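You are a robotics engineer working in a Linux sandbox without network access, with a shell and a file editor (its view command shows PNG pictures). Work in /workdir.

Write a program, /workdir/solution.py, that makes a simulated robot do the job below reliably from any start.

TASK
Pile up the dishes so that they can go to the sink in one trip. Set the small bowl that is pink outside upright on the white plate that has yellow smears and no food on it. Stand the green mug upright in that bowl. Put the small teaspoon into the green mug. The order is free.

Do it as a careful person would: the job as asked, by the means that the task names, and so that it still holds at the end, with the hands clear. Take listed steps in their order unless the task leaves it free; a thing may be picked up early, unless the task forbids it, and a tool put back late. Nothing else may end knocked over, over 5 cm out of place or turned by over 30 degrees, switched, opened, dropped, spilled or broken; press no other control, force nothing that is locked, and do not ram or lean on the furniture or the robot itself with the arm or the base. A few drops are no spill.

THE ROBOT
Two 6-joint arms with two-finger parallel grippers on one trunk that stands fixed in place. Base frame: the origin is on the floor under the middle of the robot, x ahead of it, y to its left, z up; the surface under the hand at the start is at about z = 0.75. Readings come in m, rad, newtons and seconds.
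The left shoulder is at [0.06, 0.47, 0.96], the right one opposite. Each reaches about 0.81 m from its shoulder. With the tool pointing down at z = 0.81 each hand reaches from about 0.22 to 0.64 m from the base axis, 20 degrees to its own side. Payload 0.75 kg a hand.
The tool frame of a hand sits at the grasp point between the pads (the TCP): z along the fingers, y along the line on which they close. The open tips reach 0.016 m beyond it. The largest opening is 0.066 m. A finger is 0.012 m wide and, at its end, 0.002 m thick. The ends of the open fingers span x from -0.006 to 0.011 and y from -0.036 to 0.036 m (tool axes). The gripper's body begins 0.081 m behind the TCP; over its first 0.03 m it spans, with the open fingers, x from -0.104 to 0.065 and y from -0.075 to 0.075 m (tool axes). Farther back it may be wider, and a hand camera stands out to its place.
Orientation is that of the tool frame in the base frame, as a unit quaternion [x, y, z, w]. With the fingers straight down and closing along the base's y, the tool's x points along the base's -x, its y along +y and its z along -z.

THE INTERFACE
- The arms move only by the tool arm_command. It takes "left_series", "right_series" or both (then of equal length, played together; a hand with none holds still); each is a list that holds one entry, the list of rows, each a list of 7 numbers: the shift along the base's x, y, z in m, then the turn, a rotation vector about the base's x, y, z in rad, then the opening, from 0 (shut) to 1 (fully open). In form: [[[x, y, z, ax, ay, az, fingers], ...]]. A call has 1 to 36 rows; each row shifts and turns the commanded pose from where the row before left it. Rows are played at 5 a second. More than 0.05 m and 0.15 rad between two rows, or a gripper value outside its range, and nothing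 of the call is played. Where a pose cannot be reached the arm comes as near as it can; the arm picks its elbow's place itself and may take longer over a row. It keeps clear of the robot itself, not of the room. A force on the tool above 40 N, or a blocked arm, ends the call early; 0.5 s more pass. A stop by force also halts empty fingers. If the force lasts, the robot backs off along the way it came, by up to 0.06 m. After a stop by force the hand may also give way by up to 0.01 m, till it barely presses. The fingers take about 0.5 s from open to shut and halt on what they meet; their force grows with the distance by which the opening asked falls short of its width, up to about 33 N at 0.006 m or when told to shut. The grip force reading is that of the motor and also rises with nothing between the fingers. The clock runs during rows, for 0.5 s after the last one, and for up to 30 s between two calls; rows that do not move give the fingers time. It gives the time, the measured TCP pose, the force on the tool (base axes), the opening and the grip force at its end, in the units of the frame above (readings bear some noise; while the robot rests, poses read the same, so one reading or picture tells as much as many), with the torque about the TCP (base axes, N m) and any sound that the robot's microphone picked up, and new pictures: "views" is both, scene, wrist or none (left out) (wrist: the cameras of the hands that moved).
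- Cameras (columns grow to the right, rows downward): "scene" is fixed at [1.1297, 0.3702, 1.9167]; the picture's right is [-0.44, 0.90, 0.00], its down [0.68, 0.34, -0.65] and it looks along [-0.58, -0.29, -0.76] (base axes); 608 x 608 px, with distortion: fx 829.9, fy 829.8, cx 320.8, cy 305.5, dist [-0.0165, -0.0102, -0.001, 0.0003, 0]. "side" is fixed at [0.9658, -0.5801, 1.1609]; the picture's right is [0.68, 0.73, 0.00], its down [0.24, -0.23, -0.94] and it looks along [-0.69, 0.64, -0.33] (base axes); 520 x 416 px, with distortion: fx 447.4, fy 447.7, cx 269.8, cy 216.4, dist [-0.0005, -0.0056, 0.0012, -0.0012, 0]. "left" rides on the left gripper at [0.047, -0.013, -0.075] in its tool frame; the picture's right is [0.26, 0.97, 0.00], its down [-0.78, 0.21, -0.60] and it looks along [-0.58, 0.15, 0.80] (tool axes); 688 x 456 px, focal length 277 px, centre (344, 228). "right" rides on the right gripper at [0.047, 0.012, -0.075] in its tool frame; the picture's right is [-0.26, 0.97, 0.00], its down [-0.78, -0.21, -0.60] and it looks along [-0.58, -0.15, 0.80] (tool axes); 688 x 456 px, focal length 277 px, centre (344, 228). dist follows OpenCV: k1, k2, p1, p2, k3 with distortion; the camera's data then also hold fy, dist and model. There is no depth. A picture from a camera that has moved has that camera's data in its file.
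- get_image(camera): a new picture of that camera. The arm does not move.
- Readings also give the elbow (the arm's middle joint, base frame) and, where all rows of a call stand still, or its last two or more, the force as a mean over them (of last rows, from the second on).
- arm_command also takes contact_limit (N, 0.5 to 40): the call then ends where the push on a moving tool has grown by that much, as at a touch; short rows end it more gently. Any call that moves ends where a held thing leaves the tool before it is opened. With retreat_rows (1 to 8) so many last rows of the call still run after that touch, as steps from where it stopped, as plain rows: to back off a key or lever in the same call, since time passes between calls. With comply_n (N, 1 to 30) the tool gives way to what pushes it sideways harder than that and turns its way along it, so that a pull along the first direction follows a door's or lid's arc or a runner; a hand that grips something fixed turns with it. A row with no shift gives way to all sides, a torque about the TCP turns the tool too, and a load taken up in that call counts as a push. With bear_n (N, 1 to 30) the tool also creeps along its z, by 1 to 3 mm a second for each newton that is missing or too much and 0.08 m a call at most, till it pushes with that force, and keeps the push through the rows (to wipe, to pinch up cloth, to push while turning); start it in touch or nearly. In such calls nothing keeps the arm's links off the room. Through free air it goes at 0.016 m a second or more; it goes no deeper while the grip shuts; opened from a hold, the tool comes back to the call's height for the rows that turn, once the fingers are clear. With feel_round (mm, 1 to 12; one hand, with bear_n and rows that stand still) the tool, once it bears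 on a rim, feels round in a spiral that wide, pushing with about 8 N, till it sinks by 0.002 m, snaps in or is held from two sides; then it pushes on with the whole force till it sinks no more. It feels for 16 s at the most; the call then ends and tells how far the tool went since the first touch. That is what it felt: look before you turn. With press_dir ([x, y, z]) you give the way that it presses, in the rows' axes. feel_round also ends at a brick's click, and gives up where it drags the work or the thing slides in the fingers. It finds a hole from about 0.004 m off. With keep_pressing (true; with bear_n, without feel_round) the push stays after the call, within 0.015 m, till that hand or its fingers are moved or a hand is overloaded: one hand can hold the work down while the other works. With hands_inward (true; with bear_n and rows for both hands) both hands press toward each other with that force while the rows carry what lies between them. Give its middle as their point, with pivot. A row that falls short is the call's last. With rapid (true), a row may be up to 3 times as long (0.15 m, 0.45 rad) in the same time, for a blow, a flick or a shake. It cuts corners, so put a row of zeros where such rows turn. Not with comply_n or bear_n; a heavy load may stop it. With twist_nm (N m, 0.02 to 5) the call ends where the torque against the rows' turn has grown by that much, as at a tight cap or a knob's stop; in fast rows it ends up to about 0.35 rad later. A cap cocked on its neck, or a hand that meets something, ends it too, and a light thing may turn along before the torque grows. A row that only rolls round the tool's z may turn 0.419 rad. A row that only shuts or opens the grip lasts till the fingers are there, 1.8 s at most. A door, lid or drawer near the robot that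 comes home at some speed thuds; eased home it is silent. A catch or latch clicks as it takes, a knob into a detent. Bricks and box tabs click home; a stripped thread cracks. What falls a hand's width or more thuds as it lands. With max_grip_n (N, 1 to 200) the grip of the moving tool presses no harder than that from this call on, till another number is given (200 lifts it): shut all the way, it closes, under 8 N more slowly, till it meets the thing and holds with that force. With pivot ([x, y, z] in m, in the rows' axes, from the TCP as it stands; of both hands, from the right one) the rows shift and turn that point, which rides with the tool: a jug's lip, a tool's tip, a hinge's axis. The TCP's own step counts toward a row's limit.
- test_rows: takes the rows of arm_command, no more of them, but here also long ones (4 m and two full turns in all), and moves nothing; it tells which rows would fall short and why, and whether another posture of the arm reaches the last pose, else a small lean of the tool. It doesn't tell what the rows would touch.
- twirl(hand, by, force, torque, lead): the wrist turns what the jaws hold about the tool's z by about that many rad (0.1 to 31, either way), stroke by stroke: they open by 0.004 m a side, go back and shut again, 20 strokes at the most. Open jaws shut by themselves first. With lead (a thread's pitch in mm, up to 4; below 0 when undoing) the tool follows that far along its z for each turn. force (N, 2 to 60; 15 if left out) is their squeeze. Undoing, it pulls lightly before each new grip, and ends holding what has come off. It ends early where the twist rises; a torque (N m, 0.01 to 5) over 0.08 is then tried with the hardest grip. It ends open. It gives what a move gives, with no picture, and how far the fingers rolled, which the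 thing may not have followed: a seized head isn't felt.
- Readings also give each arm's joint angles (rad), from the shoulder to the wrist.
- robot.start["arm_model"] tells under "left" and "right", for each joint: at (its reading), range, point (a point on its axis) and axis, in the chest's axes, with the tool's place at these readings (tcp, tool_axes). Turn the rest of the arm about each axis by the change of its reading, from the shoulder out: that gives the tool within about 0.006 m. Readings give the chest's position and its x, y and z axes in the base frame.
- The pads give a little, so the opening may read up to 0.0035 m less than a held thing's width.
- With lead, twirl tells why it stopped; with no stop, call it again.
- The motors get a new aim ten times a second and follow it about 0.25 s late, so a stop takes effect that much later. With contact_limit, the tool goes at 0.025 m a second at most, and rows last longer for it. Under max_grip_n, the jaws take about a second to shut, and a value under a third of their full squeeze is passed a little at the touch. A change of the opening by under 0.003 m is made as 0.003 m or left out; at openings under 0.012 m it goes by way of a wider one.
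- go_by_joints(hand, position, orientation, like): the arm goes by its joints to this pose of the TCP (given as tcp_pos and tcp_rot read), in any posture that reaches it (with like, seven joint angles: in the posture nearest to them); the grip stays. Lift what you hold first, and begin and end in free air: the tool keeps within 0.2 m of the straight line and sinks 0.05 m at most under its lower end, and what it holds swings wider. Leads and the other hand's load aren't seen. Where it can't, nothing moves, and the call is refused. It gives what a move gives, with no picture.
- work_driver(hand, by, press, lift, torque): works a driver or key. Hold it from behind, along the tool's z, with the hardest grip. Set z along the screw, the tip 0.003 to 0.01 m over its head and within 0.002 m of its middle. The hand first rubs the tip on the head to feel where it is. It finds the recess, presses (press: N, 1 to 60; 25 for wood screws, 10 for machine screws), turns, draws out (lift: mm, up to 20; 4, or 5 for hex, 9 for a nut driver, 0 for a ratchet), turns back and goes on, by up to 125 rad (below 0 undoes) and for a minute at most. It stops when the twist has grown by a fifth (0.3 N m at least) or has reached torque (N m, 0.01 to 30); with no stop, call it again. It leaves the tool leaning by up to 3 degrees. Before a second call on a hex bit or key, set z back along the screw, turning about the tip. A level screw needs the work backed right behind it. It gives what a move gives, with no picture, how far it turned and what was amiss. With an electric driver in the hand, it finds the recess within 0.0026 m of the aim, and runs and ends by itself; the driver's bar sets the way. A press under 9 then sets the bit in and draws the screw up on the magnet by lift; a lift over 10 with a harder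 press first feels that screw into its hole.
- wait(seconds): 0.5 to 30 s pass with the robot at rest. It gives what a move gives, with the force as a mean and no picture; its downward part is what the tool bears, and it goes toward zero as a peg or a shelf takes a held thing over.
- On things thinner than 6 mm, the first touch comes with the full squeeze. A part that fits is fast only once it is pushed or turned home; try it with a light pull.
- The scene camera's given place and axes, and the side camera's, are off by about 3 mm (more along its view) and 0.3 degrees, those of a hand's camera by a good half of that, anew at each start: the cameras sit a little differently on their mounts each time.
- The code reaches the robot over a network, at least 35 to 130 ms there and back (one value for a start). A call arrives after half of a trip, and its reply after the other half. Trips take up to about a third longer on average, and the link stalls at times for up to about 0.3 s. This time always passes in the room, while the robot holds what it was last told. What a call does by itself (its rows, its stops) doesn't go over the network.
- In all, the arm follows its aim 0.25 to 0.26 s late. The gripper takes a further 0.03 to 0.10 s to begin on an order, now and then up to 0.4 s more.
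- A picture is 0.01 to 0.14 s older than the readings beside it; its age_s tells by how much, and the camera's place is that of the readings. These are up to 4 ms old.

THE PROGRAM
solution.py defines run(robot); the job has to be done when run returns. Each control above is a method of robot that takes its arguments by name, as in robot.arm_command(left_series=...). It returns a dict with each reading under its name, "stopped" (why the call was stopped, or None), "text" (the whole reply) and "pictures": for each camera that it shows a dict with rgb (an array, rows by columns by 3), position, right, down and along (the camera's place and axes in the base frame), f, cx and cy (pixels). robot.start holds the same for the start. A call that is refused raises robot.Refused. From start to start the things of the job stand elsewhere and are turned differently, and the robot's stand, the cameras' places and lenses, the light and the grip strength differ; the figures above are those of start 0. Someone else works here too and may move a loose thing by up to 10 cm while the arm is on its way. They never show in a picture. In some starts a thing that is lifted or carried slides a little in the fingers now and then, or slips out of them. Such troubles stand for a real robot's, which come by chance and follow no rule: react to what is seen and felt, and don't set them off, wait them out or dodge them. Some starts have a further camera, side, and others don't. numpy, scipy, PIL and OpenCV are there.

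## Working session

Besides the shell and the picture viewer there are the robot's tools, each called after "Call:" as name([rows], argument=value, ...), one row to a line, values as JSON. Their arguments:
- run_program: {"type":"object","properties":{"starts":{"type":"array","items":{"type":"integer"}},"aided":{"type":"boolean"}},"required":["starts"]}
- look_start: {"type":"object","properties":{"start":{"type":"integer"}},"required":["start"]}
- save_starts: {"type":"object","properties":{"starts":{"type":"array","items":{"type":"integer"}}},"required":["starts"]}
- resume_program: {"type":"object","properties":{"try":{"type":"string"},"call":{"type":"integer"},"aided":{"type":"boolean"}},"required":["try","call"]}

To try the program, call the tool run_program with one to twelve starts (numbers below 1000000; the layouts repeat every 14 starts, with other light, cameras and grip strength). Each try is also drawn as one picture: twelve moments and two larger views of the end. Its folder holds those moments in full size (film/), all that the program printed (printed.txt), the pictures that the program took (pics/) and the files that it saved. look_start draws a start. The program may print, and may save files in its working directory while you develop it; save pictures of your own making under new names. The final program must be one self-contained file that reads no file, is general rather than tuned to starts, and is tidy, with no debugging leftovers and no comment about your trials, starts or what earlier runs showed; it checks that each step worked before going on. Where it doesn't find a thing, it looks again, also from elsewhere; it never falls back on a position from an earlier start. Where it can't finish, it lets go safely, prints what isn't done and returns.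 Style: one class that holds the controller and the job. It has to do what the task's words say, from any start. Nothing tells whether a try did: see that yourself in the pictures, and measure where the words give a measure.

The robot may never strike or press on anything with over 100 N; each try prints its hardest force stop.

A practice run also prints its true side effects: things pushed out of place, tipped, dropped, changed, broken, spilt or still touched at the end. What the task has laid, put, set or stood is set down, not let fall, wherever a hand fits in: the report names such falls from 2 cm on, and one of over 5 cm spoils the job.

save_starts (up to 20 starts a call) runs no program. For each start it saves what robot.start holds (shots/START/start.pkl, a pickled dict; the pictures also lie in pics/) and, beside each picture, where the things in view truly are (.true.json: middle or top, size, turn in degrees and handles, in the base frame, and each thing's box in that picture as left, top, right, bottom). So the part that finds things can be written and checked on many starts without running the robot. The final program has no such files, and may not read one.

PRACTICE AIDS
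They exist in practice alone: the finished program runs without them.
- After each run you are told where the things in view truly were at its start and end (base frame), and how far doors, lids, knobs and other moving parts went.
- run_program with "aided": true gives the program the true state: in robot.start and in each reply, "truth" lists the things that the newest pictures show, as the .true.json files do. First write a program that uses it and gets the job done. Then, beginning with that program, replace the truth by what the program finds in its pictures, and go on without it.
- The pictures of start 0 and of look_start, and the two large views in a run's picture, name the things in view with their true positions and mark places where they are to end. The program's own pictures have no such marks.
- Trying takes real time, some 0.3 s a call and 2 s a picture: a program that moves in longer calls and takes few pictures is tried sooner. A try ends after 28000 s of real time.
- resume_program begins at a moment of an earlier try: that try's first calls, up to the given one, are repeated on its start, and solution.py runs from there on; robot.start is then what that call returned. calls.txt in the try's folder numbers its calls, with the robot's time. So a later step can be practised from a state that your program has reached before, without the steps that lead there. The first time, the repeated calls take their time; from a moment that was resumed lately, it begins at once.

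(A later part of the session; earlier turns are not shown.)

```bash
cd /workdir && cat src/a_head.py && cat src/c_arms.py
```

```text
"""Pile up the dishes: the pink bowl on the smeared plate, the green mug in the
bowl, the teaspoon in the mug.

Poses are 4x4 matrices in the base frame. A thing's frame has its origin under
its middle, z up, and x toward the mug's handle or the spoon's head.
"""
from contextlib import suppress
from types import SimpleNamespace

import cv2
import numpy as np
from scipy.linalg import block_diag
from scipy.ndimage import map_coordinates
from scipy.spatial.transform import Rotation

TABLE = 0.75
HANDS = ('left', 'right')
UP = np.array([0.0, 0.0, 1.0])
WORK_AREA = ((0.14, 0.86), (-0.66, 0.56))
SPOON_AREA = ((0.22, 0.8), (-0.55, 0.5))
LEVEL = (0.01, 0.01, 1e-5, 1e-5, 1e-5, 1e-5)

# The round things. Going outward over the rim, at radius `ring` and height
# `rim`, the picture turns to `colour`. `wall` lists heights and radii of the
# coloured outside.
ROUND = {
    'plate': SimpleNamespace(colour='dark', ring=0.0905, rim=0.0245, radius=0.0925, height=0.028, floor=0.005, wall=None),
    'bowl': SimpleNamespace(colour='pink', ring=0.0655, rim=0.0605, radius=0.0675, height=0.062, floor=0.018, wall=np.array(
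        [[0.008, 0.031], [0.014, 0.040], [0.022, 0.048], [0.030, 0.055], [0.040, 0.061], [0.050, 0.065], [0.061, 0.067]])),
    'mug': SimpleNamespace(colour='green', ring=0.0363, rim=0.0935, radius=0.039, height=0.095, floor=0.010, wall=np.array(
        [[0.003, 0.038], [0.030, 0.038], [0.050, 0.038], [0.065, 0.038], [0.080, 0.038], [0.093, 0.038]])),
    'cup': SimpleNamespace(colour='dark', ring=0.038, rim=0.091, radius=0.042, height=0.095, wall=None),
}
# The teaspoon as it lies: place along it, half width and height.
SPOON = np.array([[-0.070, 0.0, 0.004], [-0.069, 0.003, 0.004], [-0.066, 0.0045, 0.004], [-0.060, 0.0047, 0.004],
                  [-0.045, 0.004, 0.005], [-0.010, 0.0028, 0.009], [0.016, 0.002, 0.013], [0.022, 0.003, 0.012],
                  [0.027, 0.008, 0.011], [0.034, 0.0125, 0.010], [0.045, 0.0145, 0.009], [0.057, 0.012, 0.009],
                  [0.066, 0.007, 0.010], [0.070, 0.0, 0.010]])
SPOON_HEAD = np.array([0.045, 0.0, 0.009])
# The middle of the mug's handle, as distance from the axis and height.
HANDLE = np.array([[0.046, 0.082], [0.056, 0.080], [0.065, 0.073], [0.071, 0.062],
                   [0.071, 0.050], [0.065, 0.039], [0.056, 0.032], [0.046, 0.029]])


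# ------------------------------------------------------------------ geometry

def pose(position=(0.0, 0.0, 0.0), rotation=None):
    """Poses from positions and rotation matrices; both may be stacks."""
    position = np.asarray(position, float)
    rotation = np.eye(3) if rotation is None else np.asarray(rotation, float)
    out = np.zeros(np.broadcast_shapes(position.shape[:-1], rotation.shape[:-2]) + (4, 4))
    out[..., :3, :3], out[..., :3, 3], out[..., 3, 3] = rotation, position, 1.0
    return out


def turn(vector):
    """Rotation matrices from rotation vectors."""
    vector = np.asarray(vector, float)
    return Rotation.from_rotvec(vector.reshape(-1, 3)).as_matrix().reshape(vector.shape + (3,))


def about(axis, angle):
    """Rotation matrices about 'x', 'y' or 'z'."""
    return turn(np.asarray(angle, float)[..., None] * np.eye(3)['xyz'.index(axis)])


def turn_between(first, second):
    """The rotation vector, in base axes, that leads from one pose to another."""
    return Rotation.from_matrix(second[..., :3, :3] @ np.swapaxes(first[..., :3, :3], -1, -2)).as_rotvec()


def nudged(frame, change):
    """A pose shifted by change[:3] and turned about its origin by change[3:]."""
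    change = np.asarray(change, float)
    return pose(frame[..., :3, 3] + change[..., :3], turn(change[..., 3:]) @ frame[..., :3, :3])


def stepped(change):
    """Poses from shifts and from turns about x, then y, then z."""
    return pose(change[..., :3], about('z', change[..., 5]) @ about('y', change[..., 4]) @ about('x', change[..., 3]))


def shifted(frame, shift):
    return pose(frame[..., :3, 3] + shift, frame[..., :3, :3])


def placed(frame, points):
    """Points of a frame (or of a stack of frames) in base coordinates."""
    return points @ np.swapaxes(frame[..., :3, :3], -1, -2) + frame[..., None, :3, 3]


def unit(vector):
    return vector / (np.linalg.norm(vector, axis=-1, keepdims=True) + 1e-12)


def heading(angle):
    angle = np.asarray(angle, float)
    return np.stack([np.cos(angle), np.sin(angle), np.zeros_like(angle)], -1)


def grid(*axes):
    """All combinations of the given values, one per row."""
    return np.stack(np.meshgrid(*axes, indexing='ij'), -1).reshape(-1, len(axes))


def circle(count):
    return np.arange(count) * 2 * np.pi / count


def tilt_of(frame):
    return np.degrees(np.arccos(np.clip(frame[2, 2], -1, 1)))


def yaw_of(frame):
    return np.arctan2(frame[1, 0], frame[0, 0])


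def levelled(frame, height=TABLE):
    return pose((*frame[:2, 3], height), about('z', yaw_of(frame)))


def apart(first, second):
    """Level distance between the origins of two poses."""
    return np.linalg.norm(first[..., :2, 3] - second[..., :2, 3], axis=-1)



# ---------------------------------------------------------------------- arms

SHOULDER = {'left': np.array([0.06, 0.47, 0.96]), 'right': np.array([0.06, -0.47, 0.96])}
UPPER_ARM, FOREARM, HAND, FULL_GAP = np.array([0.0595, 0.0, 0.3]), 0.3, 0.2, 0.066
CAMERA = np.array([0.047, 0.0, -0.075])
MOST_STRAIN = 1.25
# Elbow angles below which friction can pass for a collision, and below which a dish cannot be lifted.
STRETCHED_ELBOW, LIFTING_ELBOW = 1.2, 0.8
PARKED = np.array([0.0, -0.55, 1.95, 0.0, 1.74, 0.0])


def forward(hand, joints):
    """Tool poses from the angles of waist, shoulder, elbow, forearm, wrist and hand."""
    waist, shoulder, elbow, roll, wrist, spin = np.moveaxis(joints, -1, 0)
    forearm = about('z', waist) @ about('y', shoulder + elbow)
    tool = forearm @ about('z', roll) @ about('y', wrist) @ about('z', spin)
    return pose(SHOULDER[hand] + about('z', waist) @ about('y', shoulder) @ UPPER_ARM
                + FOREARM * forearm[..., 2] + HAND * tool[..., 2], tool)


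def inverse(hand, tools):
    """Joint angles for tool poses, with the elbow up and the wrist bent down."""
    x, y, z = np.moveaxis(tools[..., :3, 3] - HAND * tools[..., :3, 2] - SHOULDER[hand], -1, 0)
    upper = np.linalg.norm(UPPER_ARM)
    span = np.clip(np.sqrt(x * x + y * y + z * z), 0.05, upper + FOREARM - 0.001)
    waist, slope = np.arctan2(y, x), np.arctan2(np.hypot(x, y), z)
    shoulder = (slope - np.arccos((upper ** 2 + span ** 2 - FOREARM ** 2) / (2 * upper * span))
                - np.arctan2(UPPER_ARM[0], UPPER_ARM[2]))
    forearm = slope + np.arccos((FOREARM ** 2 + span ** 2 - upper ** 2) / (2 * FOREARM * span))
    rest = np.swapaxes(about('z', waist) @ about('y', forearm), -1, -2) @ tools[..., :3, :3]
    return np.stack([waist, shoulder, forearm - shoulder, np.arctan2(rest[..., 1, 2], rest[..., 0, 2]),
                     np.arccos(np.clip(rest[..., 2, 2], -1, 1)), np.arctan2(rest[..., 2, 1], -rest[..., 2, 0])], -1)


def wrist_reach(joints):
    """Level distance of the wrist from the shoulder."""
    shoulder, elbow = joints[..., 1], joints[..., 2]
    return UPPER_ARM[0] * np.cos(shoulder) + UPPER_ARM[2] * np.sin(shoulder) + FOREARM * np.sin(shoulder + elbow)


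def strain(joints):
    """How near postures come to the arm's limits: 0 is easy, 1 is the most to be planned for."""
    waist, shoulder, elbow, roll, wrist, spin = np.moveaxis(joints, -1, 0)
    measures = ((np.abs(waist), 1.3, 1.7), (shoulder, 1.05, 1.18), (elbow, 0.8, 0.42), (np.abs(roll), 2.0, 2.7),
                (wrist, 0.6, 0.28), (wrist, 1.85, 2.05), (np.abs(spin), 2.3, 2.8), (wrist_reach(joints), 0.24, 0.17))
    return np.max([(value - easy) / (most - easy) for value, easy, most in measures], 0).clip(0)


def stretch(joints):
    """0 for a bent arm, 1 and more for one so straight that it is clumsy and its friction reads as a large force."""
    return np.maximum(1.0 - joints[..., 2], 0.0) / 0.4


def lead(joints, sliding):
    """How far the motors' aim lies beyond the joints, against sag and against
    friction in the way (-1 to 1) in which each joint last slid."""
    reach = wrist_reach(joints)
    beyond = np.array([0.004, 0.002, 0.005, 0.003, 0.003, 0.003]) * sliding
    beyond[..., 1] += reach * (0.028 * sliding[..., 1] - 0.05)
    return beyond


def paced(hand, path, speed):
    """A joint path cut into steps of up to `speed` metres that begin and end gently."""
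    steps = np.maximum(np.linalg.norm(np.diff(forward(hand, path)[:, :3, 3], axis=0), axis=1),
                       0.25 * np.abs(np.diff(path, axis=0)).max(1))
    way = np.r_[0.0, np.cumsum(steps * (1 + stretch(path[1:]) ** 2))]
    time = np.linspace(0, 1, int(1.5 * way[-1] / speed) + 3)
    return np.stack([np.interp(way[-1] * time ** 2 * (3 - 2 * time), way, joint) for joint in path.T], -1)


def stair(hand, path):
    """A joint path as legs on which shoulder and elbow first rise together and then sink together.
    In a stretched arm their friction reads as a large force only while they slide opposite ways."""
    if path[0, 2] < LIFTING_ELBOW - 0.08:
        return [path]
    last = np.argmax(np.r_[np.abs(path[:-1, 2] - path[0, 2]) > 0.2, True])
    first_part = path[np.r_[0, :last + 1]]
    top = first_part.copy()
    top[:, 1:3] = top[:, 1:3].min(0)
    top[0, 1:3] -= 0.04
    tools, turns = forward(hand, top), forward(hand, first_part)[:, :3, :3]
    top = inverse(hand, pose(tools[:, :3, 3] + HAND * (turns[..., 2] - tools[:, :3, 2]), turns))
    return [np.r_[path[:1], top[:1]], top[:2], np.r_[top[1:], path[last:]]]


def straight(start, goal, count=12):
    """Poses on the straight way from one pose to another."""
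    change = np.r_[goal[:3, 3] - start[:3, 3], turn_between(start, goal)]
    return nudged(start, np.linspace(0, 1, count)[:, None] * change)


# ------------------------------------------------------------ room and grasps

# The hand as points of the tool frame: its body with camera and wrist, and its fingers.
BODY = np.r_[grid(np.linspace(-0.104, 0.065, 5), np.linspace(-0.075, 0.075, 5), [-0.081]),
             grid((-0.104, 0.075), (-0.075, 0.075), [-0.115]), grid([0.06], (-0.03, 0.03), [-0.062]),
             grid((-0.05, 0.05), (-0.05, 0.05), [-0.2])]
FINGERS = np.r_[grid((-0.007, 0.007), (-0.025, 0.025), [0.016]), grid((-0.013, 0.013), (-0.036, 0.036), [-0.02]),
                grid((-0.02, 0.02), (-0.05, 0.05), [-0.055])]
TIPS = grid((-0.004, 0.004), (-0.5, 0.5), [0.016])
# Obstacles are upright cylinders: x, y, radius and height of the top.
TABLE_TOP = np.array([[0.0, 0.0, 9.0, TABLE]])
# The robot's own mast, and the platform on which its arms stand, with its straight edge at x = 0.2.
OWN_BODY = np.array([[0.0, 0.0, 0.07, 2.0], [-50.0, 0.0, 50.2, 0.85]])
SUPPORT = {'bowl': 'plate', 'mug': 'bowl', 'spoon': 'mug'}
# The mug's handle reaches over the bowl's rim, so the mug stands off the bowl's middle.
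MUG_SEAT = pose((-0.0112, 0.0, 0.0))
MOST_MOVES = 12
HOLDING_GAP = 0.0007
# Places along the spoon at which it can be pinched, and how unsafe each is.
SPOON_PINCHES = ((-0.05, -0.041, -0.033, -0.024, -0.005, 0.045), (3.0, 1.5, 0.0, 0.7, 1.0, 5.0))
WIDEST_HOLD = {'bowl': 0.018, 'mug': 0.018, 'spoon': 0.034}
HOVER = {'bowl': 0.05, 'mug': 0.05, 'spoon': 0.028}
SIDE_ON_WEIGHT = {'bowl': 0.0, 'mug': 1.5, 'spoon': 3.0}
SLIDE = {'bowl': 0.005, 'mug': 0.011}
OPEN_GAP = {'bowl': 0.05, 'mug': 0.042, 'spoon': 0.042}


def cylinders(name, frame):
    """A thing as obstacles."""
    if name == 'spoon':
        parts = np.array([[along, 0.0, 0.014, 0.012] for along in (-0.06, -0.03, 0.0, 0.03, 0.058)])
    else:
        parts = np.array([[0.0, 0.0, ROUND[name].height, ROUND[name].radius]] + [[0.06, 0.0, 0.088, 0.018]] * (name == 'mug'))
    tops = placed(frame, parts[:, :3])
    return np.c_[tops[:, :2], parts[:, 3], tops[:, 2]]


def underside(name):
    """Points of a thing that meet an obstacle first."""
    if name == 'spoon':
        return spoon_points(SPOON[:, 0], (-1, 1))
    wall = wall_points(name, 14)[0].reshape(14, -1, 3)[:, ::3].reshape(-1, 3)
    return np.r_[wall, np.insert(HANDLE[3:], 1, 0.0, axis=1)] if name == 'mug' else wall


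def gaps(points, obstacles):
    """How far points lie beside and above each obstacle."""
    beside = np.hypot(points[..., None, 0] - obstacles[:, 0], points[..., None, 1] - obstacles[:, 1]) - obstacles[:, 2]
    return beside, points[..., None, 2] - obstacles[:, 3]


def clearance(points, obstacles):
    return np.maximum(*gaps(points, obstacles)).min((-2, -1))


def rise_over(points, obstacles, margin):
    """How far each set of points has to rise to clear the obstacles by a margin."""
    beside, above = gaps(points, obstacles)
    return np.where(beside < margin, margin - above, 0.0).max((-2, -1)).clip(0)


def ramped(rises, positions, slope=1.5):
    """Rises along a way, begun and ended early enough to be taken at a slope."""
    way = np.r_[0.0, np.cumsum(np.linalg.norm(np.diff(positions, axis=0), axis=1))]
    return (rises - slope * np.abs(way[:, None] - way)).max(1)


def grasps(name):
    """Ways to pinch a thing: tool poses in its frame before and after the fingers shut, and what each costs."""
    down = pose(rotation=about('y', np.pi))
    if name == 'spoon':
        # The light spoon turns into line with pads that come at it askew.
        along, skew, pitch, flip = grid(SPOON_PINCHES[0], np.radians(np.arange(-60, 61, 15)),
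                                        np.radians(np.arange(-45, 46, 9)), (0.0, np.pi)).T
        pinch = pose(along[:, None] * (1, 0, 0) + 0.002 * UP)
        tools = pose(rotation=about('y', pitch) @ about('z', flip)) @ down @ pose((0.0, 0.0, -0.016))
        risks = ((pitch / 0.8) ** 2 + (skew / 0.45) ** 2 * np.where(along > -0.02, 3, 1) + (skew / 0.88) ** 10
                 + np.interp(along, *SPOON_PINCHES))
        return pinch @ pose(rotation=about('z', skew)) @ tools, pinch @ tools, risks
    slants = np.radians([10, 20, 30, 35, 40, 45, 50, 54, 58, 62])
    side, pitch, flip = grid(circle(24) if name == 'bowl' else circle(24)[4:-3], np.r_[0, slants, -slants], (0.0, np.pi)).T
    # The more the fingers slant along the curved wall, the less deep they can lie flat on it.
    lean, deepest = (np.radians(20), 0.014) if name == 'bowl' else (0.0, 0.02)
    depth = np.minimum(deepest, np.interp(np.degrees(np.abs(pitch)), (25, 40, 50, 55), (0.02, 0.013, 0.007, 0.005)))
    rim = pose((ROUND[name].radius - 0.002, 0.0, ROUND[name].height), about('y', lean) @ about('z', np.pi / 2))
    tools = pose(rotation=about('z', side)) @ rim @ pose(-depth[:, None] * UP, about('y', pitch) @ about('z', flip)) @ down
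    return tools, tools, (pitch / 0.7) ** 2 + (pitch / 0.7) ** 8


def hangs(frames):
    """Whether a spoon at these poses has its head down."""
    return frames[..., 2, 0] < -0.5


def overlap(name, hold):
    """How far the fingertips reach down over a dish's rim."""
    return ROUND[name].height - placed(hold, TIPS * (1, 0, 1))[:, 2].mean() if name in ROUND else 0.0


def raised(tools, distance):
    """Tool poses moved upward within the plane between the pads."""
    closing = tools[..., :3, 1]
    return shifted(tools, distance * unit(UP - closing * closing[..., 2:]))


def standing_off(tools):
    """Where the hand stands to look at what it is about to take or has let go."""
    return shifted(raised(tools, 0.03), -0.04 * tools[..., :3, 2])


def resting_poses(name, support):
    """The poses in which a thing may be left on or in its support."""
    turns = pose(support[:3, 3] + ROUND[SUPPORT[name]].floor * support[:3, 2], about('z', circle(24)))
    if name != 'spoon':
        return turns @ MUG_SEAT if name == 'mug' else turns
    leans = np.radians([-18, 18])
    head_down = pose(np.c_[0.016 * np.sign(leans), 0 * leans, 0 * leans], about('y', np.pi / 2 - leans))
    return (turns[:, None] @ head_down @ pose(-SPOON[-1] * (1, 0, 1))).reshape(-1, 4, 4)
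```

```bash
cd /workdir && cat src/b_vision.py
```

```text
# -------------------------------------------------------------------- vision

def project(view, points, camera=None):
    """Pixel columns and rows of base points; far outside for points behind."""
    camera = view.camera if camera is None else camera
    local = (points - camera[..., None, :3, 3]) @ camera[..., :3, :3]
    depth = np.maximum(local[..., 2], 1e-4)
    x, y = local[..., 0] / depth, local[..., 1] / depth
    if view.dist is not None:
        k1, k2, p1, p2, k3 = view.dist
        r2 = np.minimum(x * x + y * y, 2.0)
        k = 1 + r2 * (k1 + r2 * (k2 + r2 * k3))
        x, y = (x * k + 2 * p1 * x * y + p2 * (r2 + 2 * x * x),
                y * k + p1 * (r2 + 2 * y * y) + 2 * p2 * x * y)
    return np.stack([view.fx * x + view.cx - 0.5, view.fy * y + view.cy - 0.5], -1)


def pixel_index(view, pixels):
    """Nearest rows and columns; what lies outside falls on the hidden border."""
    rows, columns = view.clear.shape
    return (np.clip(pixels[..., 1] + 0.5, 0, rows - 1).astype(np.intp),
            np.clip(pixels[..., 0] + 0.5, 0, columns - 1).astype(np.intp))


def disc(radius):
    return cv2.getStructuringElement(cv2.MORPH_ELLIPSE, (2 * radius + 1,) * 2)


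def make_view(picture, cast=None, on_hand=False):
    """A picture with its camera, as colour maps relative to the table's own colour."""
    axes = np.array([picture['right'], picture['down'], picture['along']], float).T
    view = SimpleNamespace(
        camera=pose(picture['position'], Rotation.from_matrix(axes).as_matrix()),
        fx=picture['f'], fy=picture.get('fy', picture['f']), cx=picture['cx'], cy=picture['cy'],
        dist=picture.get('dist'), on_hand=on_hand, votes={})
    rgb = cv2.GaussianBlur(np.asarray(picture['rgb'], np.float32), (0, 0), 0.6)
    view.clear = np.zeros(rgb.shape[:2], bool)
    view.clear[2:-2, 2:-2] = True

    index = pixel_index(view, project(view, grid(np.arange(0.24, 0.8, 0.01), np.arange(-0.4, 0.4, 0.01), [TABLE])))
    table = rgb[index][view.clear[index]]
    if len(table) < 200:
        table = rgb.reshape(-1, 3)[::29]
    bright = table.mean(1)
    table = table[bright >= 0.55 * np.percentile(bright, 90)]
    view.cast = np.median(table / (table.mean(1, keepdims=True) + 1e-3), 0) if cast is None else cast
    red, green, blue = cv2.split(rgb / (view.cast * max(np.median(table.mean(1)), 20.0)).astype(np.float32))

    total = red + green + blue + 0.25
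    view.light = (red + green + blue) / 3
    view.maps = {'dark': -0.4 * np.log(total / 3),
                 'pink': np.clip(np.minimum(red + blue - 2 * green, 2 * (red - green)) / total, 0, 1),
                 'green': np.clip((green - np.maximum(red, blue)) / total, 0, 1),
                 'yellow': (np.minimum(red, green) - blue) / total,
                 'brown': np.minimum(red - green, green - blue) / total,
                 'teal': (np.minimum(green, blue) - red) / total}
    view.painted = {'pink': view.maps['pink'] > 0.08, 'green': view.maps['green'] > 0.06}
    black = (view.light < 0.3) & ~view.painted['pink'] & ~view.painted['green']
    if on_hand:
        # The fingers reach no higher into the picture than this.
        black[:int(view.cy - 0.34 * view.fy)] = False
    black = cv2.morphologyEx(black.astype(np.uint8), cv2.MORPH_OPEN, disc(3))
    _, labels, sizes, _ = cv2.connectedComponentsWithStats(black)
    robot = sizes[:, cv2.CC_STAT_AREA] > 4000
    robot[labels[~view.clear]], robot[0] = True, False
    view.clear &= cv2.dilate(robot[labels].astype(np.uint8), disc(3)) == 0
    view.open_to = {'pink': view.clear & ~view.painted['green'], 'green': view.clear & ~view.painted['pink']}
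    view.open_to['dark'] = view.open_to['pink'] & view.open_to['green']
    return view


def without(view, hidden):
    return SimpleNamespace(**{**vars(view), 'open_to': {colour: mask & ~hidden for colour, mask in view.open_to.items()}})


def behind(view, things, margin=2):
    """The view without the pixels that these round things cover."""
    for name, frame in things.items():
        view = without(view, silhouette(view, name, frame, margin))
    return view


def within_bowl(view, frame):
    """The view without the bowl's own wall, which hides the foot of what stands in it."""
    opening = covered(view, placed(frame, rim_points('bowl', 40) * (0.9, 0.9, 1)))
    return without(view, silhouette(view, 'bowl', frame, 2) & ~opening)


def edge_votes(view, colour, slack):
    """Per direction (16) and pixel: does the colour rise that way within `slack` pixels?"""
    if (colour, slack) not in view.votes:
        across = cv2.Sobel(view.maps[colour], cv2.CV_32F, 1, 0) / 4
        down = cv2.Sobel(view.maps[colour], cv2.CV_32F, 0, 1) / 4
        size = np.hypot(across, down) + 1e-6
        low, high = (0.03, 0.09) if colour == 'dark' else (0.012, 0.035)
        strength = np.clip((size - low) / (high - low), 0, 1) * view.clear
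        layers = []
        for angle in circle(16):
            agreement = (across * np.float32(np.cos(angle)) + down * np.float32(np.sin(angle))) / size
            layer = strength * np.clip((agreement - 0.85) / 0.1, 0, 1)
            layers.append(cv2.dilate((255 * layer).astype(np.uint8), disc(slack)))
        view.votes[colour, slack] = np.stack(layers)
    return view.votes[colour, slack]


def rim_points(name, count):
    return ROUND[name].ring * heading(circle(count)) + ROUND[name].rim * UP


def outward(pixels):
    """Normals of a projected rim that is seen from its open side."""
    along = np.roll(pixels, -1, -2) - np.roll(pixels, 1, -2)
    return unit(np.stack([-along[..., 1], along[..., 0]], -1))


def wall_points(name, count):
    """Points on the coloured outside, and their normals."""
    height, radius = ROUND[name].wall.T
    around = heading(circle(count))[:, None]
    normals = unit(around - np.gradient(radius, height)[:, None] * UP)
    return (radius[:, None] * around + height[:, None] * UP).reshape(-1, 3), normals.reshape(-1, 3)


def rim_votes(view, name, frames, slack, camera, count):
    """For points round a rim: whether its edge shows there, whether they are in sight, and their pixels."""
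    shape = ROUND[name]
    pixels = project(view, placed(frames, rim_points(name, count)), camera)
    normals, index = outward(pixels), pixel_index(view, pixels)
    direction = np.round(np.arctan2(normals[..., 1], normals[..., 0]) * 8 / np.pi).astype(np.intp) % 16
    layers = edge_votes(view, shape.colour, slack)
    votes = layers[(direction, *index)]
    if name == 'cup':
        votes = np.maximum(votes, layers[((direction + 8) % 16, *index)])
    return votes / 255, view.open_to[shape.colour][index], pixels


def evidence(view, name, frames, slack, camera=None, count=32):
    """How well a view bears out a round thing at these poses: about 0.5 and more
    where it is, 0 where it is out of sight, below 0 where it is not."""
    shape = ROUND[name]
    camera = view.camera if camera is None else camera
    open_to = view.open_to[shape.colour]
    eye = np.einsum('...ji,...j->...i', frames[..., :3, :3], camera[..., :3, 3] - frames[..., :3, 3])
    sees_inside = eye[..., 2] > shape.rim
    votes, in_sight, _ = rim_votes(view, name, frames, slack, camera, count)
    score = sees_inside * (in_sight * (votes - 0.3)).mean(-1)
    if shape.wall is None:
        return score

    painted = view.painted[shape.colour]
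    index = pixel_index(view, project(view, placed(frames, rim_points(name, 12) * (0.8, 0.8, 1)), camera))
    score = score - sees_inside * painted[index].mean(-1)
    points, normals = wall_points(name, count // 2)
    facing = np.maximum((unit(eye[..., None, :] - points) * normals).sum(-1) - 0.2, 0)
    index = pixel_index(view, project(view, placed(frames, points), camera))
    agreed = (facing * open_to[index] * (2 * painted[index] - 1)).sum(-1)
    return score + 0.6 * agreed / (facing.sum(-1) + 0.01 * len(points))


def outline(view, name, frame, camera, count=96):
    """Points of a thing that show as edges, and the way in which its colour rises there."""
    shape = ROUND[name]
    points = rim_points(name, count)
    normals = outward(project(view, placed(frame, points), camera))
    if (camera[:3, 3] - frame[:3, 3]) @ frame[:3, 2] < shape.rim:
        points, normals = points[:0], normals[:0]
    if shape.wall is None:
        return points, normals
    wall = wall_points(name, 60)[0]
    pixels = np.clip(project(view, placed(frame, wall), camera), -1e4, 1e4).astype(np.float32)
    hull = cv2.convexHull(pixels, returnPoints=False)[:, 0]
    points, normals = [points], [normals]
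    for first, second in zip(hull, np.roll(hull, -1)):
        along = pixels[second] - pixels[first]
        if min(wall[first, 2], wall[second, 2]) < shape.wall[-1, 0]:
            pieces = int(np.linalg.norm(wall[second] - wall[first]) / 0.004) + 1
            points.append(wall[first] + (np.arange(pieces)[:, None] + 0.5) / pieces * (wall[second] - wall[first]))
            normals.append(np.tile(unit(np.array([-along[1], along[0]])), (pieces, 1)))
    return np.concatenate(points), np.concatenate(normals)


def edge_offsets(view, colour, pixels, normals, reach):
    """How far along the normals the real edges lie, in pixels, with weights."""
    steps = np.arange(-reach - 1, reach + 1.01, 0.25)
    line = np.clip(pixels[:, None] + steps[:, None] * normals[:, None], -9, 9999)
    profile = map_coordinates(view.maps[colour], [line[..., 1], line[..., 0]], order=1)
    rise, steps = profile[:, 8:] - profile[:, :-8], steps[4:-4]
    best = (np.minimum(rise, 0.1) * np.exp(-0.5 * (steps / reach) ** 2) + rise).argmax(1)
    each = np.arange(len(pixels))
    usable = view.open_to[colour][pixel_index(view, line[each, best + 4])] & (best > 0) & (best < len(steps) - 1)
    return steps[best], usable * np.clip((rise[each, best] - 0.015) / 0.05, 0, 1)


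def fit_outlines(sightings, start, information, reaches=(7, 5, 4, 3, 2, 2)):
    """Robust least squares on the things' edges; gives the unknowns and their covariance.

    sightings(x) lists (view, name, thing's pose, camera's pose) for the unknowns
    x, which have a prior of zero with the given information matrix.
    """
    x = np.array(start, float)
    for reach in reaches:
        seen = sightings(x)
        outlines = [outline(*sighting) for sighting in seen]

        def drawn(changed):
            return [project(view, placed(frame, points), camera)
                    for (view, _, frame, camera), (points, _) in zip(changed, outlines)]

        pixels = drawn(seen)
        found = [edge_offsets(view, ROUND[name].colour, at, normals, reach)
                 for (view, name, _, _), at, (_, normals) in zip(seen, pixels, outlines)]
        offsets, weights = (np.concatenate(part) for part in zip(*found))
        pixels, normals = np.concatenate(pixels), np.concatenate([normals for _, normals in outlines])
        slopes = np.array([((np.concatenate(drawn(sightings(x + change))) - pixels) * normals).sum(1) / 1e-5
                           for change in 1e-5 * np.eye(len(x))]).T * (weights > 0)[:, None]
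        step = np.zeros(len(x))
        for spread in np.array([1.0, 0.8, 0.6, 0.6, 0.6]) * reach:
            trust = 0.15 * weights / (1 + ((offsets - slopes @ step) / spread) ** 2) ** 2
            total = slopes.T @ (slopes * trust[:, None]) + information
            step = np.linalg.solve(total, slopes.T @ (trust * offsets) - information @ x)
        x += step
    return x, np.linalg.inv(total)


def peaks(frames, scores, least, distance, most=6):
    """The best scoring poses that lie at least `distance` apart."""
    found, scores = [], scores.copy()
    while len(found) < most and scores.max() >= least:
        best = scores.argmax()
        found.append((frames[best], scores[best]))
        scores[apart(frames, frames[best]) < distance] = -np.inf
    return found


def best_poses(view, name, frames, step):
    """Those of the poses, about `step` apart, that a view bears out best."""
    distance = np.linalg.norm(view.camera[:3, 3] - frames[:, :3, 3].mean(0) - ROUND[name].rim * UP)
    slack = int(np.clip(np.round(0.75 * step * view.fx / distance), 2, 7))
    scores = [evidence(view, name, part, slack) for part in np.array_split(frames, len(frames) // 4000 + 1)]
    return peaks(frames, np.concatenate(scores), 0.15, ROUND[name].radius)


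def refined(view, name, frame, freedom):
    """A pose fitted to one view, within the given spreads, and its evidence."""
    change, _ = fit_outlines(lambda x: [(view, name, nudged(frame, x), view.camera)], np.zeros(6),
                             np.diag(1 / np.square(freedom)), (5, 3, 2))
    frame = nudged(frame, change)
    return frame, evidence(view, name, frame, 2, count=80)


def plate_marks(view, frame):
    """How yellow a plate's smears are, and what share of its well is covered by food."""
    spots = grid(*[np.arange(-0.085, 0.086, 0.003)] * 2)
    radius = np.linalg.norm(spots, axis=1)
    index = pixel_index(view, project(view, placed(frame, np.c_[spots, np.interp(radius, (0.05, 0.07), (0.008, 0.025))])))
    shown = view.open_to['dark'][index] & (view.maps['teal'][index] < 0.04)
    yellow = view.maps['yellow'][index][shown & (radius < 0.085)]
    brown = view.maps['brown'][index][shown & (radius < 0.055)]
    if len(yellow) < 1200 or len(brown) < 400:
        return 0.0, 0.0
    return np.percentile(yellow, 90) - np.percentile(yellow, 30), np.mean(brown > 0.05)


def covered(view, points, margin=0):
    """The pixels within the hull of these points."""
    pixels = project(view, points)
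    mask = np.zeros(view.clear.shape, np.uint8)
    if np.abs(pixels).max() < 2e4:
        cv2.fillConvexPoly(mask, cv2.convexHull(np.round(pixels).astype(np.int32)), 1)
    return cv2.dilate(mask, disc(margin)) > 0


def silhouette(view, name, frame, margin=0):
    """The pixels that a round thing covers, without any handle."""
    shape = ROUND[name]
    points = rim_points(name, 40) * (shape.radius / shape.ring, shape.radius / shape.ring, 1)
    points = np.r_[points, points * (1, 1, 0.5) if shape.wall is None else wall_points(name, 40)[0]]
    return covered(view, placed(frame, points), margin)


def handle_evidence(view, frame):
    """For each of 72 turns of the mug about its axis, how well a view shows the handle there."""
    points = placed(frame @ pose(rotation=about('z', circle(72))), np.insert(HANDLE, 1, 0.0, axis=1))
    index = pixel_index(view, project(view, points))
    slack = int(np.clip(0.003 * view.fx / np.linalg.norm(view.camera[:3, 3] - points[0, 0]), 1, 8))
    telling = view.open_to['green'] & ~silhouette(view, 'mug', frame, 2 * slack)
    green = cv2.dilate((view.painted['green'] & telling).astype(np.uint8), disc(slack))
    return (telling[index] * (2.0 * green[index] - 1)).mean(-1)


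def spoon_points(along, across, margin=0.0):
    """Points of the spoon: `across` runs from -1 to 1 over its width plus a margin."""
    along, across = grid(along, across).T
    half = np.interp(along, SPOON[:, 0], SPOON[:, 1]) + margin
    return np.c_[along, across * half, np.interp(along, SPOON[:, 0], SPOON[:, 2])]


def spoon_evidence(view, frames, grain, slack=0, head_only=False):
    """How well a view shows glinting metal against a plain ground at these poses (up to 1).

    `grain` is the number of pixels over which a sharp edge changes.
    """
    shade = view.maps['dark']
    if ('metal', grain, slack) not in view.votes:
        view.votes['metal', grain, slack] = (cv2.dilate(shade, disc(slack)),
                                             cv2.morphologyEx(shade, cv2.MORPH_GRADIENT, disc(grain)))
    darkest, glint = view.votes['metal', grain, slack]

    def at(points):
        return pixel_index(view, project(view, placed(frames, points)))

    ring = SPOON_HEAD + 0.031 * heading(circle(12))
    ground = at(ring if head_only else np.r_[spoon_points(np.arange(-0.07, 0.071, 0.014), (-1, 1), 0.010),
                                             spoon_points((-0.080, 0.079), (-1, 0, 1))])
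    level = np.median(shade[ground], -1)[..., None]

    def odd(values):
        return np.clip((np.abs(values - level) - 0.05) / 0.11, 0, 1)

    def metal(index):
        shown = view.open_to['dark'][index]
        return (odd(darkest[index]) * shown).mean(-1) * np.clip(glint[index] * shown / 0.12, 0, 1).mean(-1)

    clutter = np.where(view.open_to['dark'][ground], odd(shade[ground]), 0.6).mean(-1)
    head = metal(at(spoon_points(np.arange(0.032, 0.068, 0.008), (-0.75, 0, 0.75))))
    if head_only:
        return head - 1.3 * clutter
    return np.sqrt(head * metal(at(spoon_points(np.arange(-0.067, 0.026, 0.005), (-0.5, 0.5))))) - 1.3 * clutter


def find_spoons(view, area):
    """Spoon-like poses on the table within an area, with their evidence, best first."""
    head = pose(-SPOON_HEAD * (1, 0, 0))
    spots = pose(grid(np.arange(*area[0], 0.006), np.arange(*area[1], 0.006), [TABLE]))
    distance = np.linalg.norm(view.camera[:3, 3] - spots[:, :3, 3].mean(0))
    grain = int(np.clip(np.round(0.0025 * view.fx / distance), 2, 6))
    found = []
    for spot, _ in peaks(spots, spoon_evidence(view, spots @ head, grain, 1, head_only=True), 0.1, 0.02, most=10):
        moves = grid(*[(-0.005, 0.0, 0.005)] * 2, [0.0], [0.0], [0.0], circle(90))
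        frames = nudged(spot, moves) @ head
        frame = frames[spoon_evidence(view, frames, grain, grain).argmax()]
        for step in (0.002, 0.001):
            moves = grid(*[np.arange(-2, 3) * step] * 2, [0.0], [0.0], [0.0], np.arange(-2, 3) * step * 15)
            scores = spoon_evidence(view, nudged(frame, moves), grain)
            frame = nudged(frame, moves[np.argsort(scores)[-6:]].mean(0))
        found.append((frame, scores.max()))
    return sorted(found, key=lambda item: -item[1])


def edges_along(view, pixels, along, slack):
    """The votes for edges that run the given way at these pixels: those that darken to one side, and to the other."""
    direction = np.round(np.arctan2(along[..., 0], -along[..., 1]) * 8 / np.pi).astype(np.intp) % 8
    layers, index = edge_votes(view, 'dark', slack), pixel_index(view, pixels)
    return layers[(direction, *index)] / 255, layers[(direction + 8, *index)] / 255


def spoon_edges(view, frames, slack):
    """For the spoon at these poses, the pixels of its outline that show as a sharp edge, and those in sight."""
    corners = np.r_[SPOON, SPOON[-2::-1] * (1, -1, 1)]
    way = np.r_[0.0, np.cumsum(np.linalg.norm(np.diff(corners, axis=0), axis=1))]
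    points = np.stack([np.interp(np.arange(0, way[-1], 0.003), way, values) for values in corners.T], -1)
    pixels = project(view, placed(frames, points))
    along = np.roll(pixels, -1, -2) - np.roll(pixels, 1, -2)
    lengths = np.linalg.norm(along, axis=-1).clip(0, 30) / 2 * view.open_to['dark'][pixel_index(view, pixels)]
    return (lengths * np.maximum(*edges_along(view, pixels, along, slack))).sum(-1), lengths.sum(-1)


def searched(score, start, covariance):
    """The best scoring values within a prior, found by ever narrower sampling round the best so far."""
    random, root = np.random.default_rng(0), np.linalg.cholesky(covariance)
    best = np.zeros((1, len(start)))
    for scale, slack, count in ((1.3, 7, 2400), (0.5, 4, 900), (0.3, 4, 500), (0.17, 2, 400), (0.09, 2, 400)):
        steps = scale * random.standard_normal((count, len(start)))
        tries = np.r_[best, best[random.integers(len(best), size=count)] + steps]
        best = tries[np.argsort(0.005 * np.square(tries).sum(1) - score(start + tries @ root.T, slack))[:16]]
    return start + root @ best[:4].mean(0)


def best_pose(score, frames, spreads):
    """The best scoring of the poses frames(x), for unknowns x with these spreads."""
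    return frames(searched(lambda x, slack: score(frames(x), slack), np.zeros(len(spreads)), np.diag(np.square(spreads))))


def fitted_spoon(view, frame, spreads):
    """The spoon's pose near a guess, either way round, as a close view shows it, or None if its outline does not show."""
    def score(frames, slack):
        shown, in_sight = spoon_edges(view, frames, slack)
        return (shown - 0.5 * in_sight) / 400

    guesses = frame @ pose(rotation=about('z', circle(2)))
    frame = max((best_pose(score, lambda x: guess @ stepped(x), spreads) for guess in guesses), key=lambda fit: score(fit, 2))
    shown, in_sight = spoon_edges(view, frame, 2)
    return frame if shown > max(0.7 * in_sight, 180) else None


def spoon_contrast(view, change, frames, slack=0):
    """How much of a spoon's length stands out at these poses as a narrow strip in a map of change (up to 1)."""
    along = np.arange(-0.068, 0.0681, 0.004)
    head = np.interp(along, (0.02, 0.035), (0, 1))
    pixels = project(view, placed(frames, spoon_points(along, (0, 1)) - 0.003 * np.repeat(head, 2)[:, None] * UP))
    middle, side = pixels[..., ::2, :], pixels[..., 1::2, :]
    span = middle[..., -1:, :] - middle[..., :1, :]
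    normal = unit(span) @ np.array([[0.0, 1.0], [-1.0, 0.0]])
    scale = view.fx / np.linalg.norm(frames[..., None, :3, 3] - view.camera[:3, 3], axis=-1)
    half = np.maximum(np.abs(((side - middle) * normal).sum(-1)), (0.001 + 0.004 * head) * scale) + 3 + slack

    def at(picture, way):
        return map_coordinates(picture, np.moveaxis(middle + way * half[..., None] * normal, -1, 0)[::-1], order=1)

    on = at(cv2.dilate(change, disc(slack + 1)), 0)
    strip = np.clip((on - np.maximum(at(change, -1), at(change, 1))) / 0.12, 0, 1)
    length = np.linalg.norm(span, axis=-1) / (scale * np.ptp(along))
    return np.average(length * strip - 0.4 * np.clip(1 - on / 0.1, 0, 1), -1, 1 + 2 * head)


def side_on(view, frames):
    """1 where a camera sees a thing from the side, along its y, and 0 where it sees it from the front."""
    return np.abs((unit((view.camera[:3, 3] - frames[..., :3, 3]) * (1, 1, 0)) * frames[..., :3, 1]).sum(-1))


def swung_spoon(view, backdrop, tool, guess):
    """The pose of the hanging spoon if it has clearly swung in the fingers, else None.
    `backdrop` is an earlier view of the same camera."""
    change = np.abs(view.maps['dark'] - backdrop.maps['dark']).clip(0, 0.3)
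    along = (placed(tool, 0.012 * UP[None])[0] - guess[:3, 3]) @ guess[:3, 0]
    pinch = pose((along, 0.0, np.interp(along, SPOON[:, 0], SPOON[:, 2])))

    def fit(swing):
        spreads = np.array([0.005, 0.004, 0.004, 0.15, swing, 0.03])
        frame = best_pose(lambda frames, slack: spoon_contrast(view, change, frames, (slack - 1) // 2),
                          lambda x: guess @ pinch @ stepped(np.clip(x, -2.5 * spreads, 2.5 * spreads)) @ np.linalg.inv(pinch),
                          spreads)
        return frame, spoon_contrast(view, change, frame)

    frame, score = fit(0.25)
    return frame if side_on(view, tool) > 0.4 and score > max(fit(0.03)[1] + 0.2, 0.35) else None


def spoon_in_mug(view, mug):
    """The pose of a spoon that, seen from above, runs as a thin strip from the mug's floor up across its plain inside, or None."""
    side, aside, back = grid(circle(90), np.arange(-0.018, 0.019, 0.006), (0.01, 0.025)).T
    tips = aside[:, None] * heading(side + np.pi / 2) - back[:, None] * heading(side) + ROUND['mug'].floor * UP
    rims = 0.033 * heading(side) + ROUND['mug'].height * UP
    pixels = project(view, placed(mug, tips[:, None] + np.linspace(0.4, 0.95, 24)[:, None] * (rims - tips)[:, None]))
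    along = pixels[:, -1:] - pixels[:, :1]
    strips = np.minimum(*edges_along(view, pixels, along, 4)).mean(1) * (np.linalg.norm(along[:, 0], axis=1) > 25)
    best = strips.argmax()
    if strips[best] < 0.4:
        return None
    down = unit(tips[best] - rims[best])
    across = unit(np.cross(UP, down))
    return mug @ pose(tips[best] - SPOON[-1, 0] * down, np.c_[down, across, np.cross(down, across)])


def shows(view, name, frame, slack=3):
    """Whether a view bears out a round thing at this pose, as far as it is in sight."""
    votes, in_sight, pixels = rim_votes(view, name, frame, slack, view.camera, 120)
    lengths = in_sight * np.linalg.norm(np.roll(pixels, 1, 0) - pixels, axis=1).clip(0, 30)
    return (lengths @ votes > max(120, 0.5 * lengths.sum())
            or evidence(view, name, frame, slack, count=80) > max(0.08, 0.35 * in_sight.mean()))


def on_level(area, step, height=TABLE):
    return pose(grid(np.arange(*area[0], step), np.arange(*area[1], step), [height]))


def around(frame, reach):
    return [(middle - reach, middle + reach) for middle in frame[:2, 3]]


def find_round(view, name, area, height=TABLE):
    """Poses of round things of a kind that stand in an area, with their evidence, best first."""
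    found = [refined(view, name, frame, LEVEL) for frame, _ in best_poses(view, name, on_level(area, 0.005, height), 0.005)]
    return sorted(found, key=lambda item: -item[1])


def find_painted(view, painted, radius, height, distance):
    """Places on the table above which a body of this size and paint shows."""
    spots = on_level(WORK_AREA, radius / 2)
    body = np.concatenate([radius * heading(circle(6)) + level * UP for level in np.linspace(0, height, 4)])
    index = pixel_index(view, project(view, placed(spots, body)))
    scores = np.where(view.clear[index], 2.0 * painted[index] - 1, 0).mean(-1)
    return [frame for frame, _ in peaks(spots, scores, 0.3, distance, most=3)]


def find_clutter(view):
    """The other things on the table, as upright cylinders."""
    plates = [frame for frame, score in find_round(view, 'plate', WORK_AREA) if score > 0.2]
    for frame in plates:
        view = behind(view, {'plate': frame}, 5)
    cups = [frame for frame, score in find_round(view, 'cup', WORK_AREA) if score > 0.4]
    jugs = find_painted(view, (view.maps['teal'] > 0.05) & ~view.painted['green'], 0.04, 0.12, 0.15)
    trifles = find_painted(view, view.painted['pink'] & view.open_to['pink'], 0.012, 0.02, 0.08)
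    kinds = ((plates, 0.1, 0.045), (cups, 0.05, 0.1), (jugs, 0.1, 0.24), (trifles, 0.05, 0.035))
    return np.reshape([[*frame[:2, 3], radius, TABLE + height] for frames, radius, height in kinds for frame in frames], (-1, 4)), view


def marks_under(view, name, frame, spots):
    """For a thing now at `frame`, how many points under it at each spot are out of sight or show a sharp edge."""
    marked = (cv2.morphologyEx(view.maps['dark'], cv2.MORPH_GRADIENT, disc(1)) > 0.14) | ~view.open_to['dark']
    marked &= ~covered(view, placed(frame, underside(name)), 5)
    points = grid(*[np.arange(-0.08, 0.081, 0.004)] * 2, [0.0])
    points = points[np.abs(points[:, 1]) < 0.04 if name == 'spoon' else np.linalg.norm(points, axis=1) < 0.08]
    return marked[pixel_index(view, project(view, placed(spots, points)))].sum(-1)


def unseen(view, points):
    """Whether points are as low as a cup's rim, at places where a cup would not be fully in the picture."""
    pixels = project(view, points)
    return (points[..., 2] < TABLE + 0.125) & ((pixels < 15) | (pixels > np.subtract(view.clear.shape[::-1], 15))).any(-1)
```

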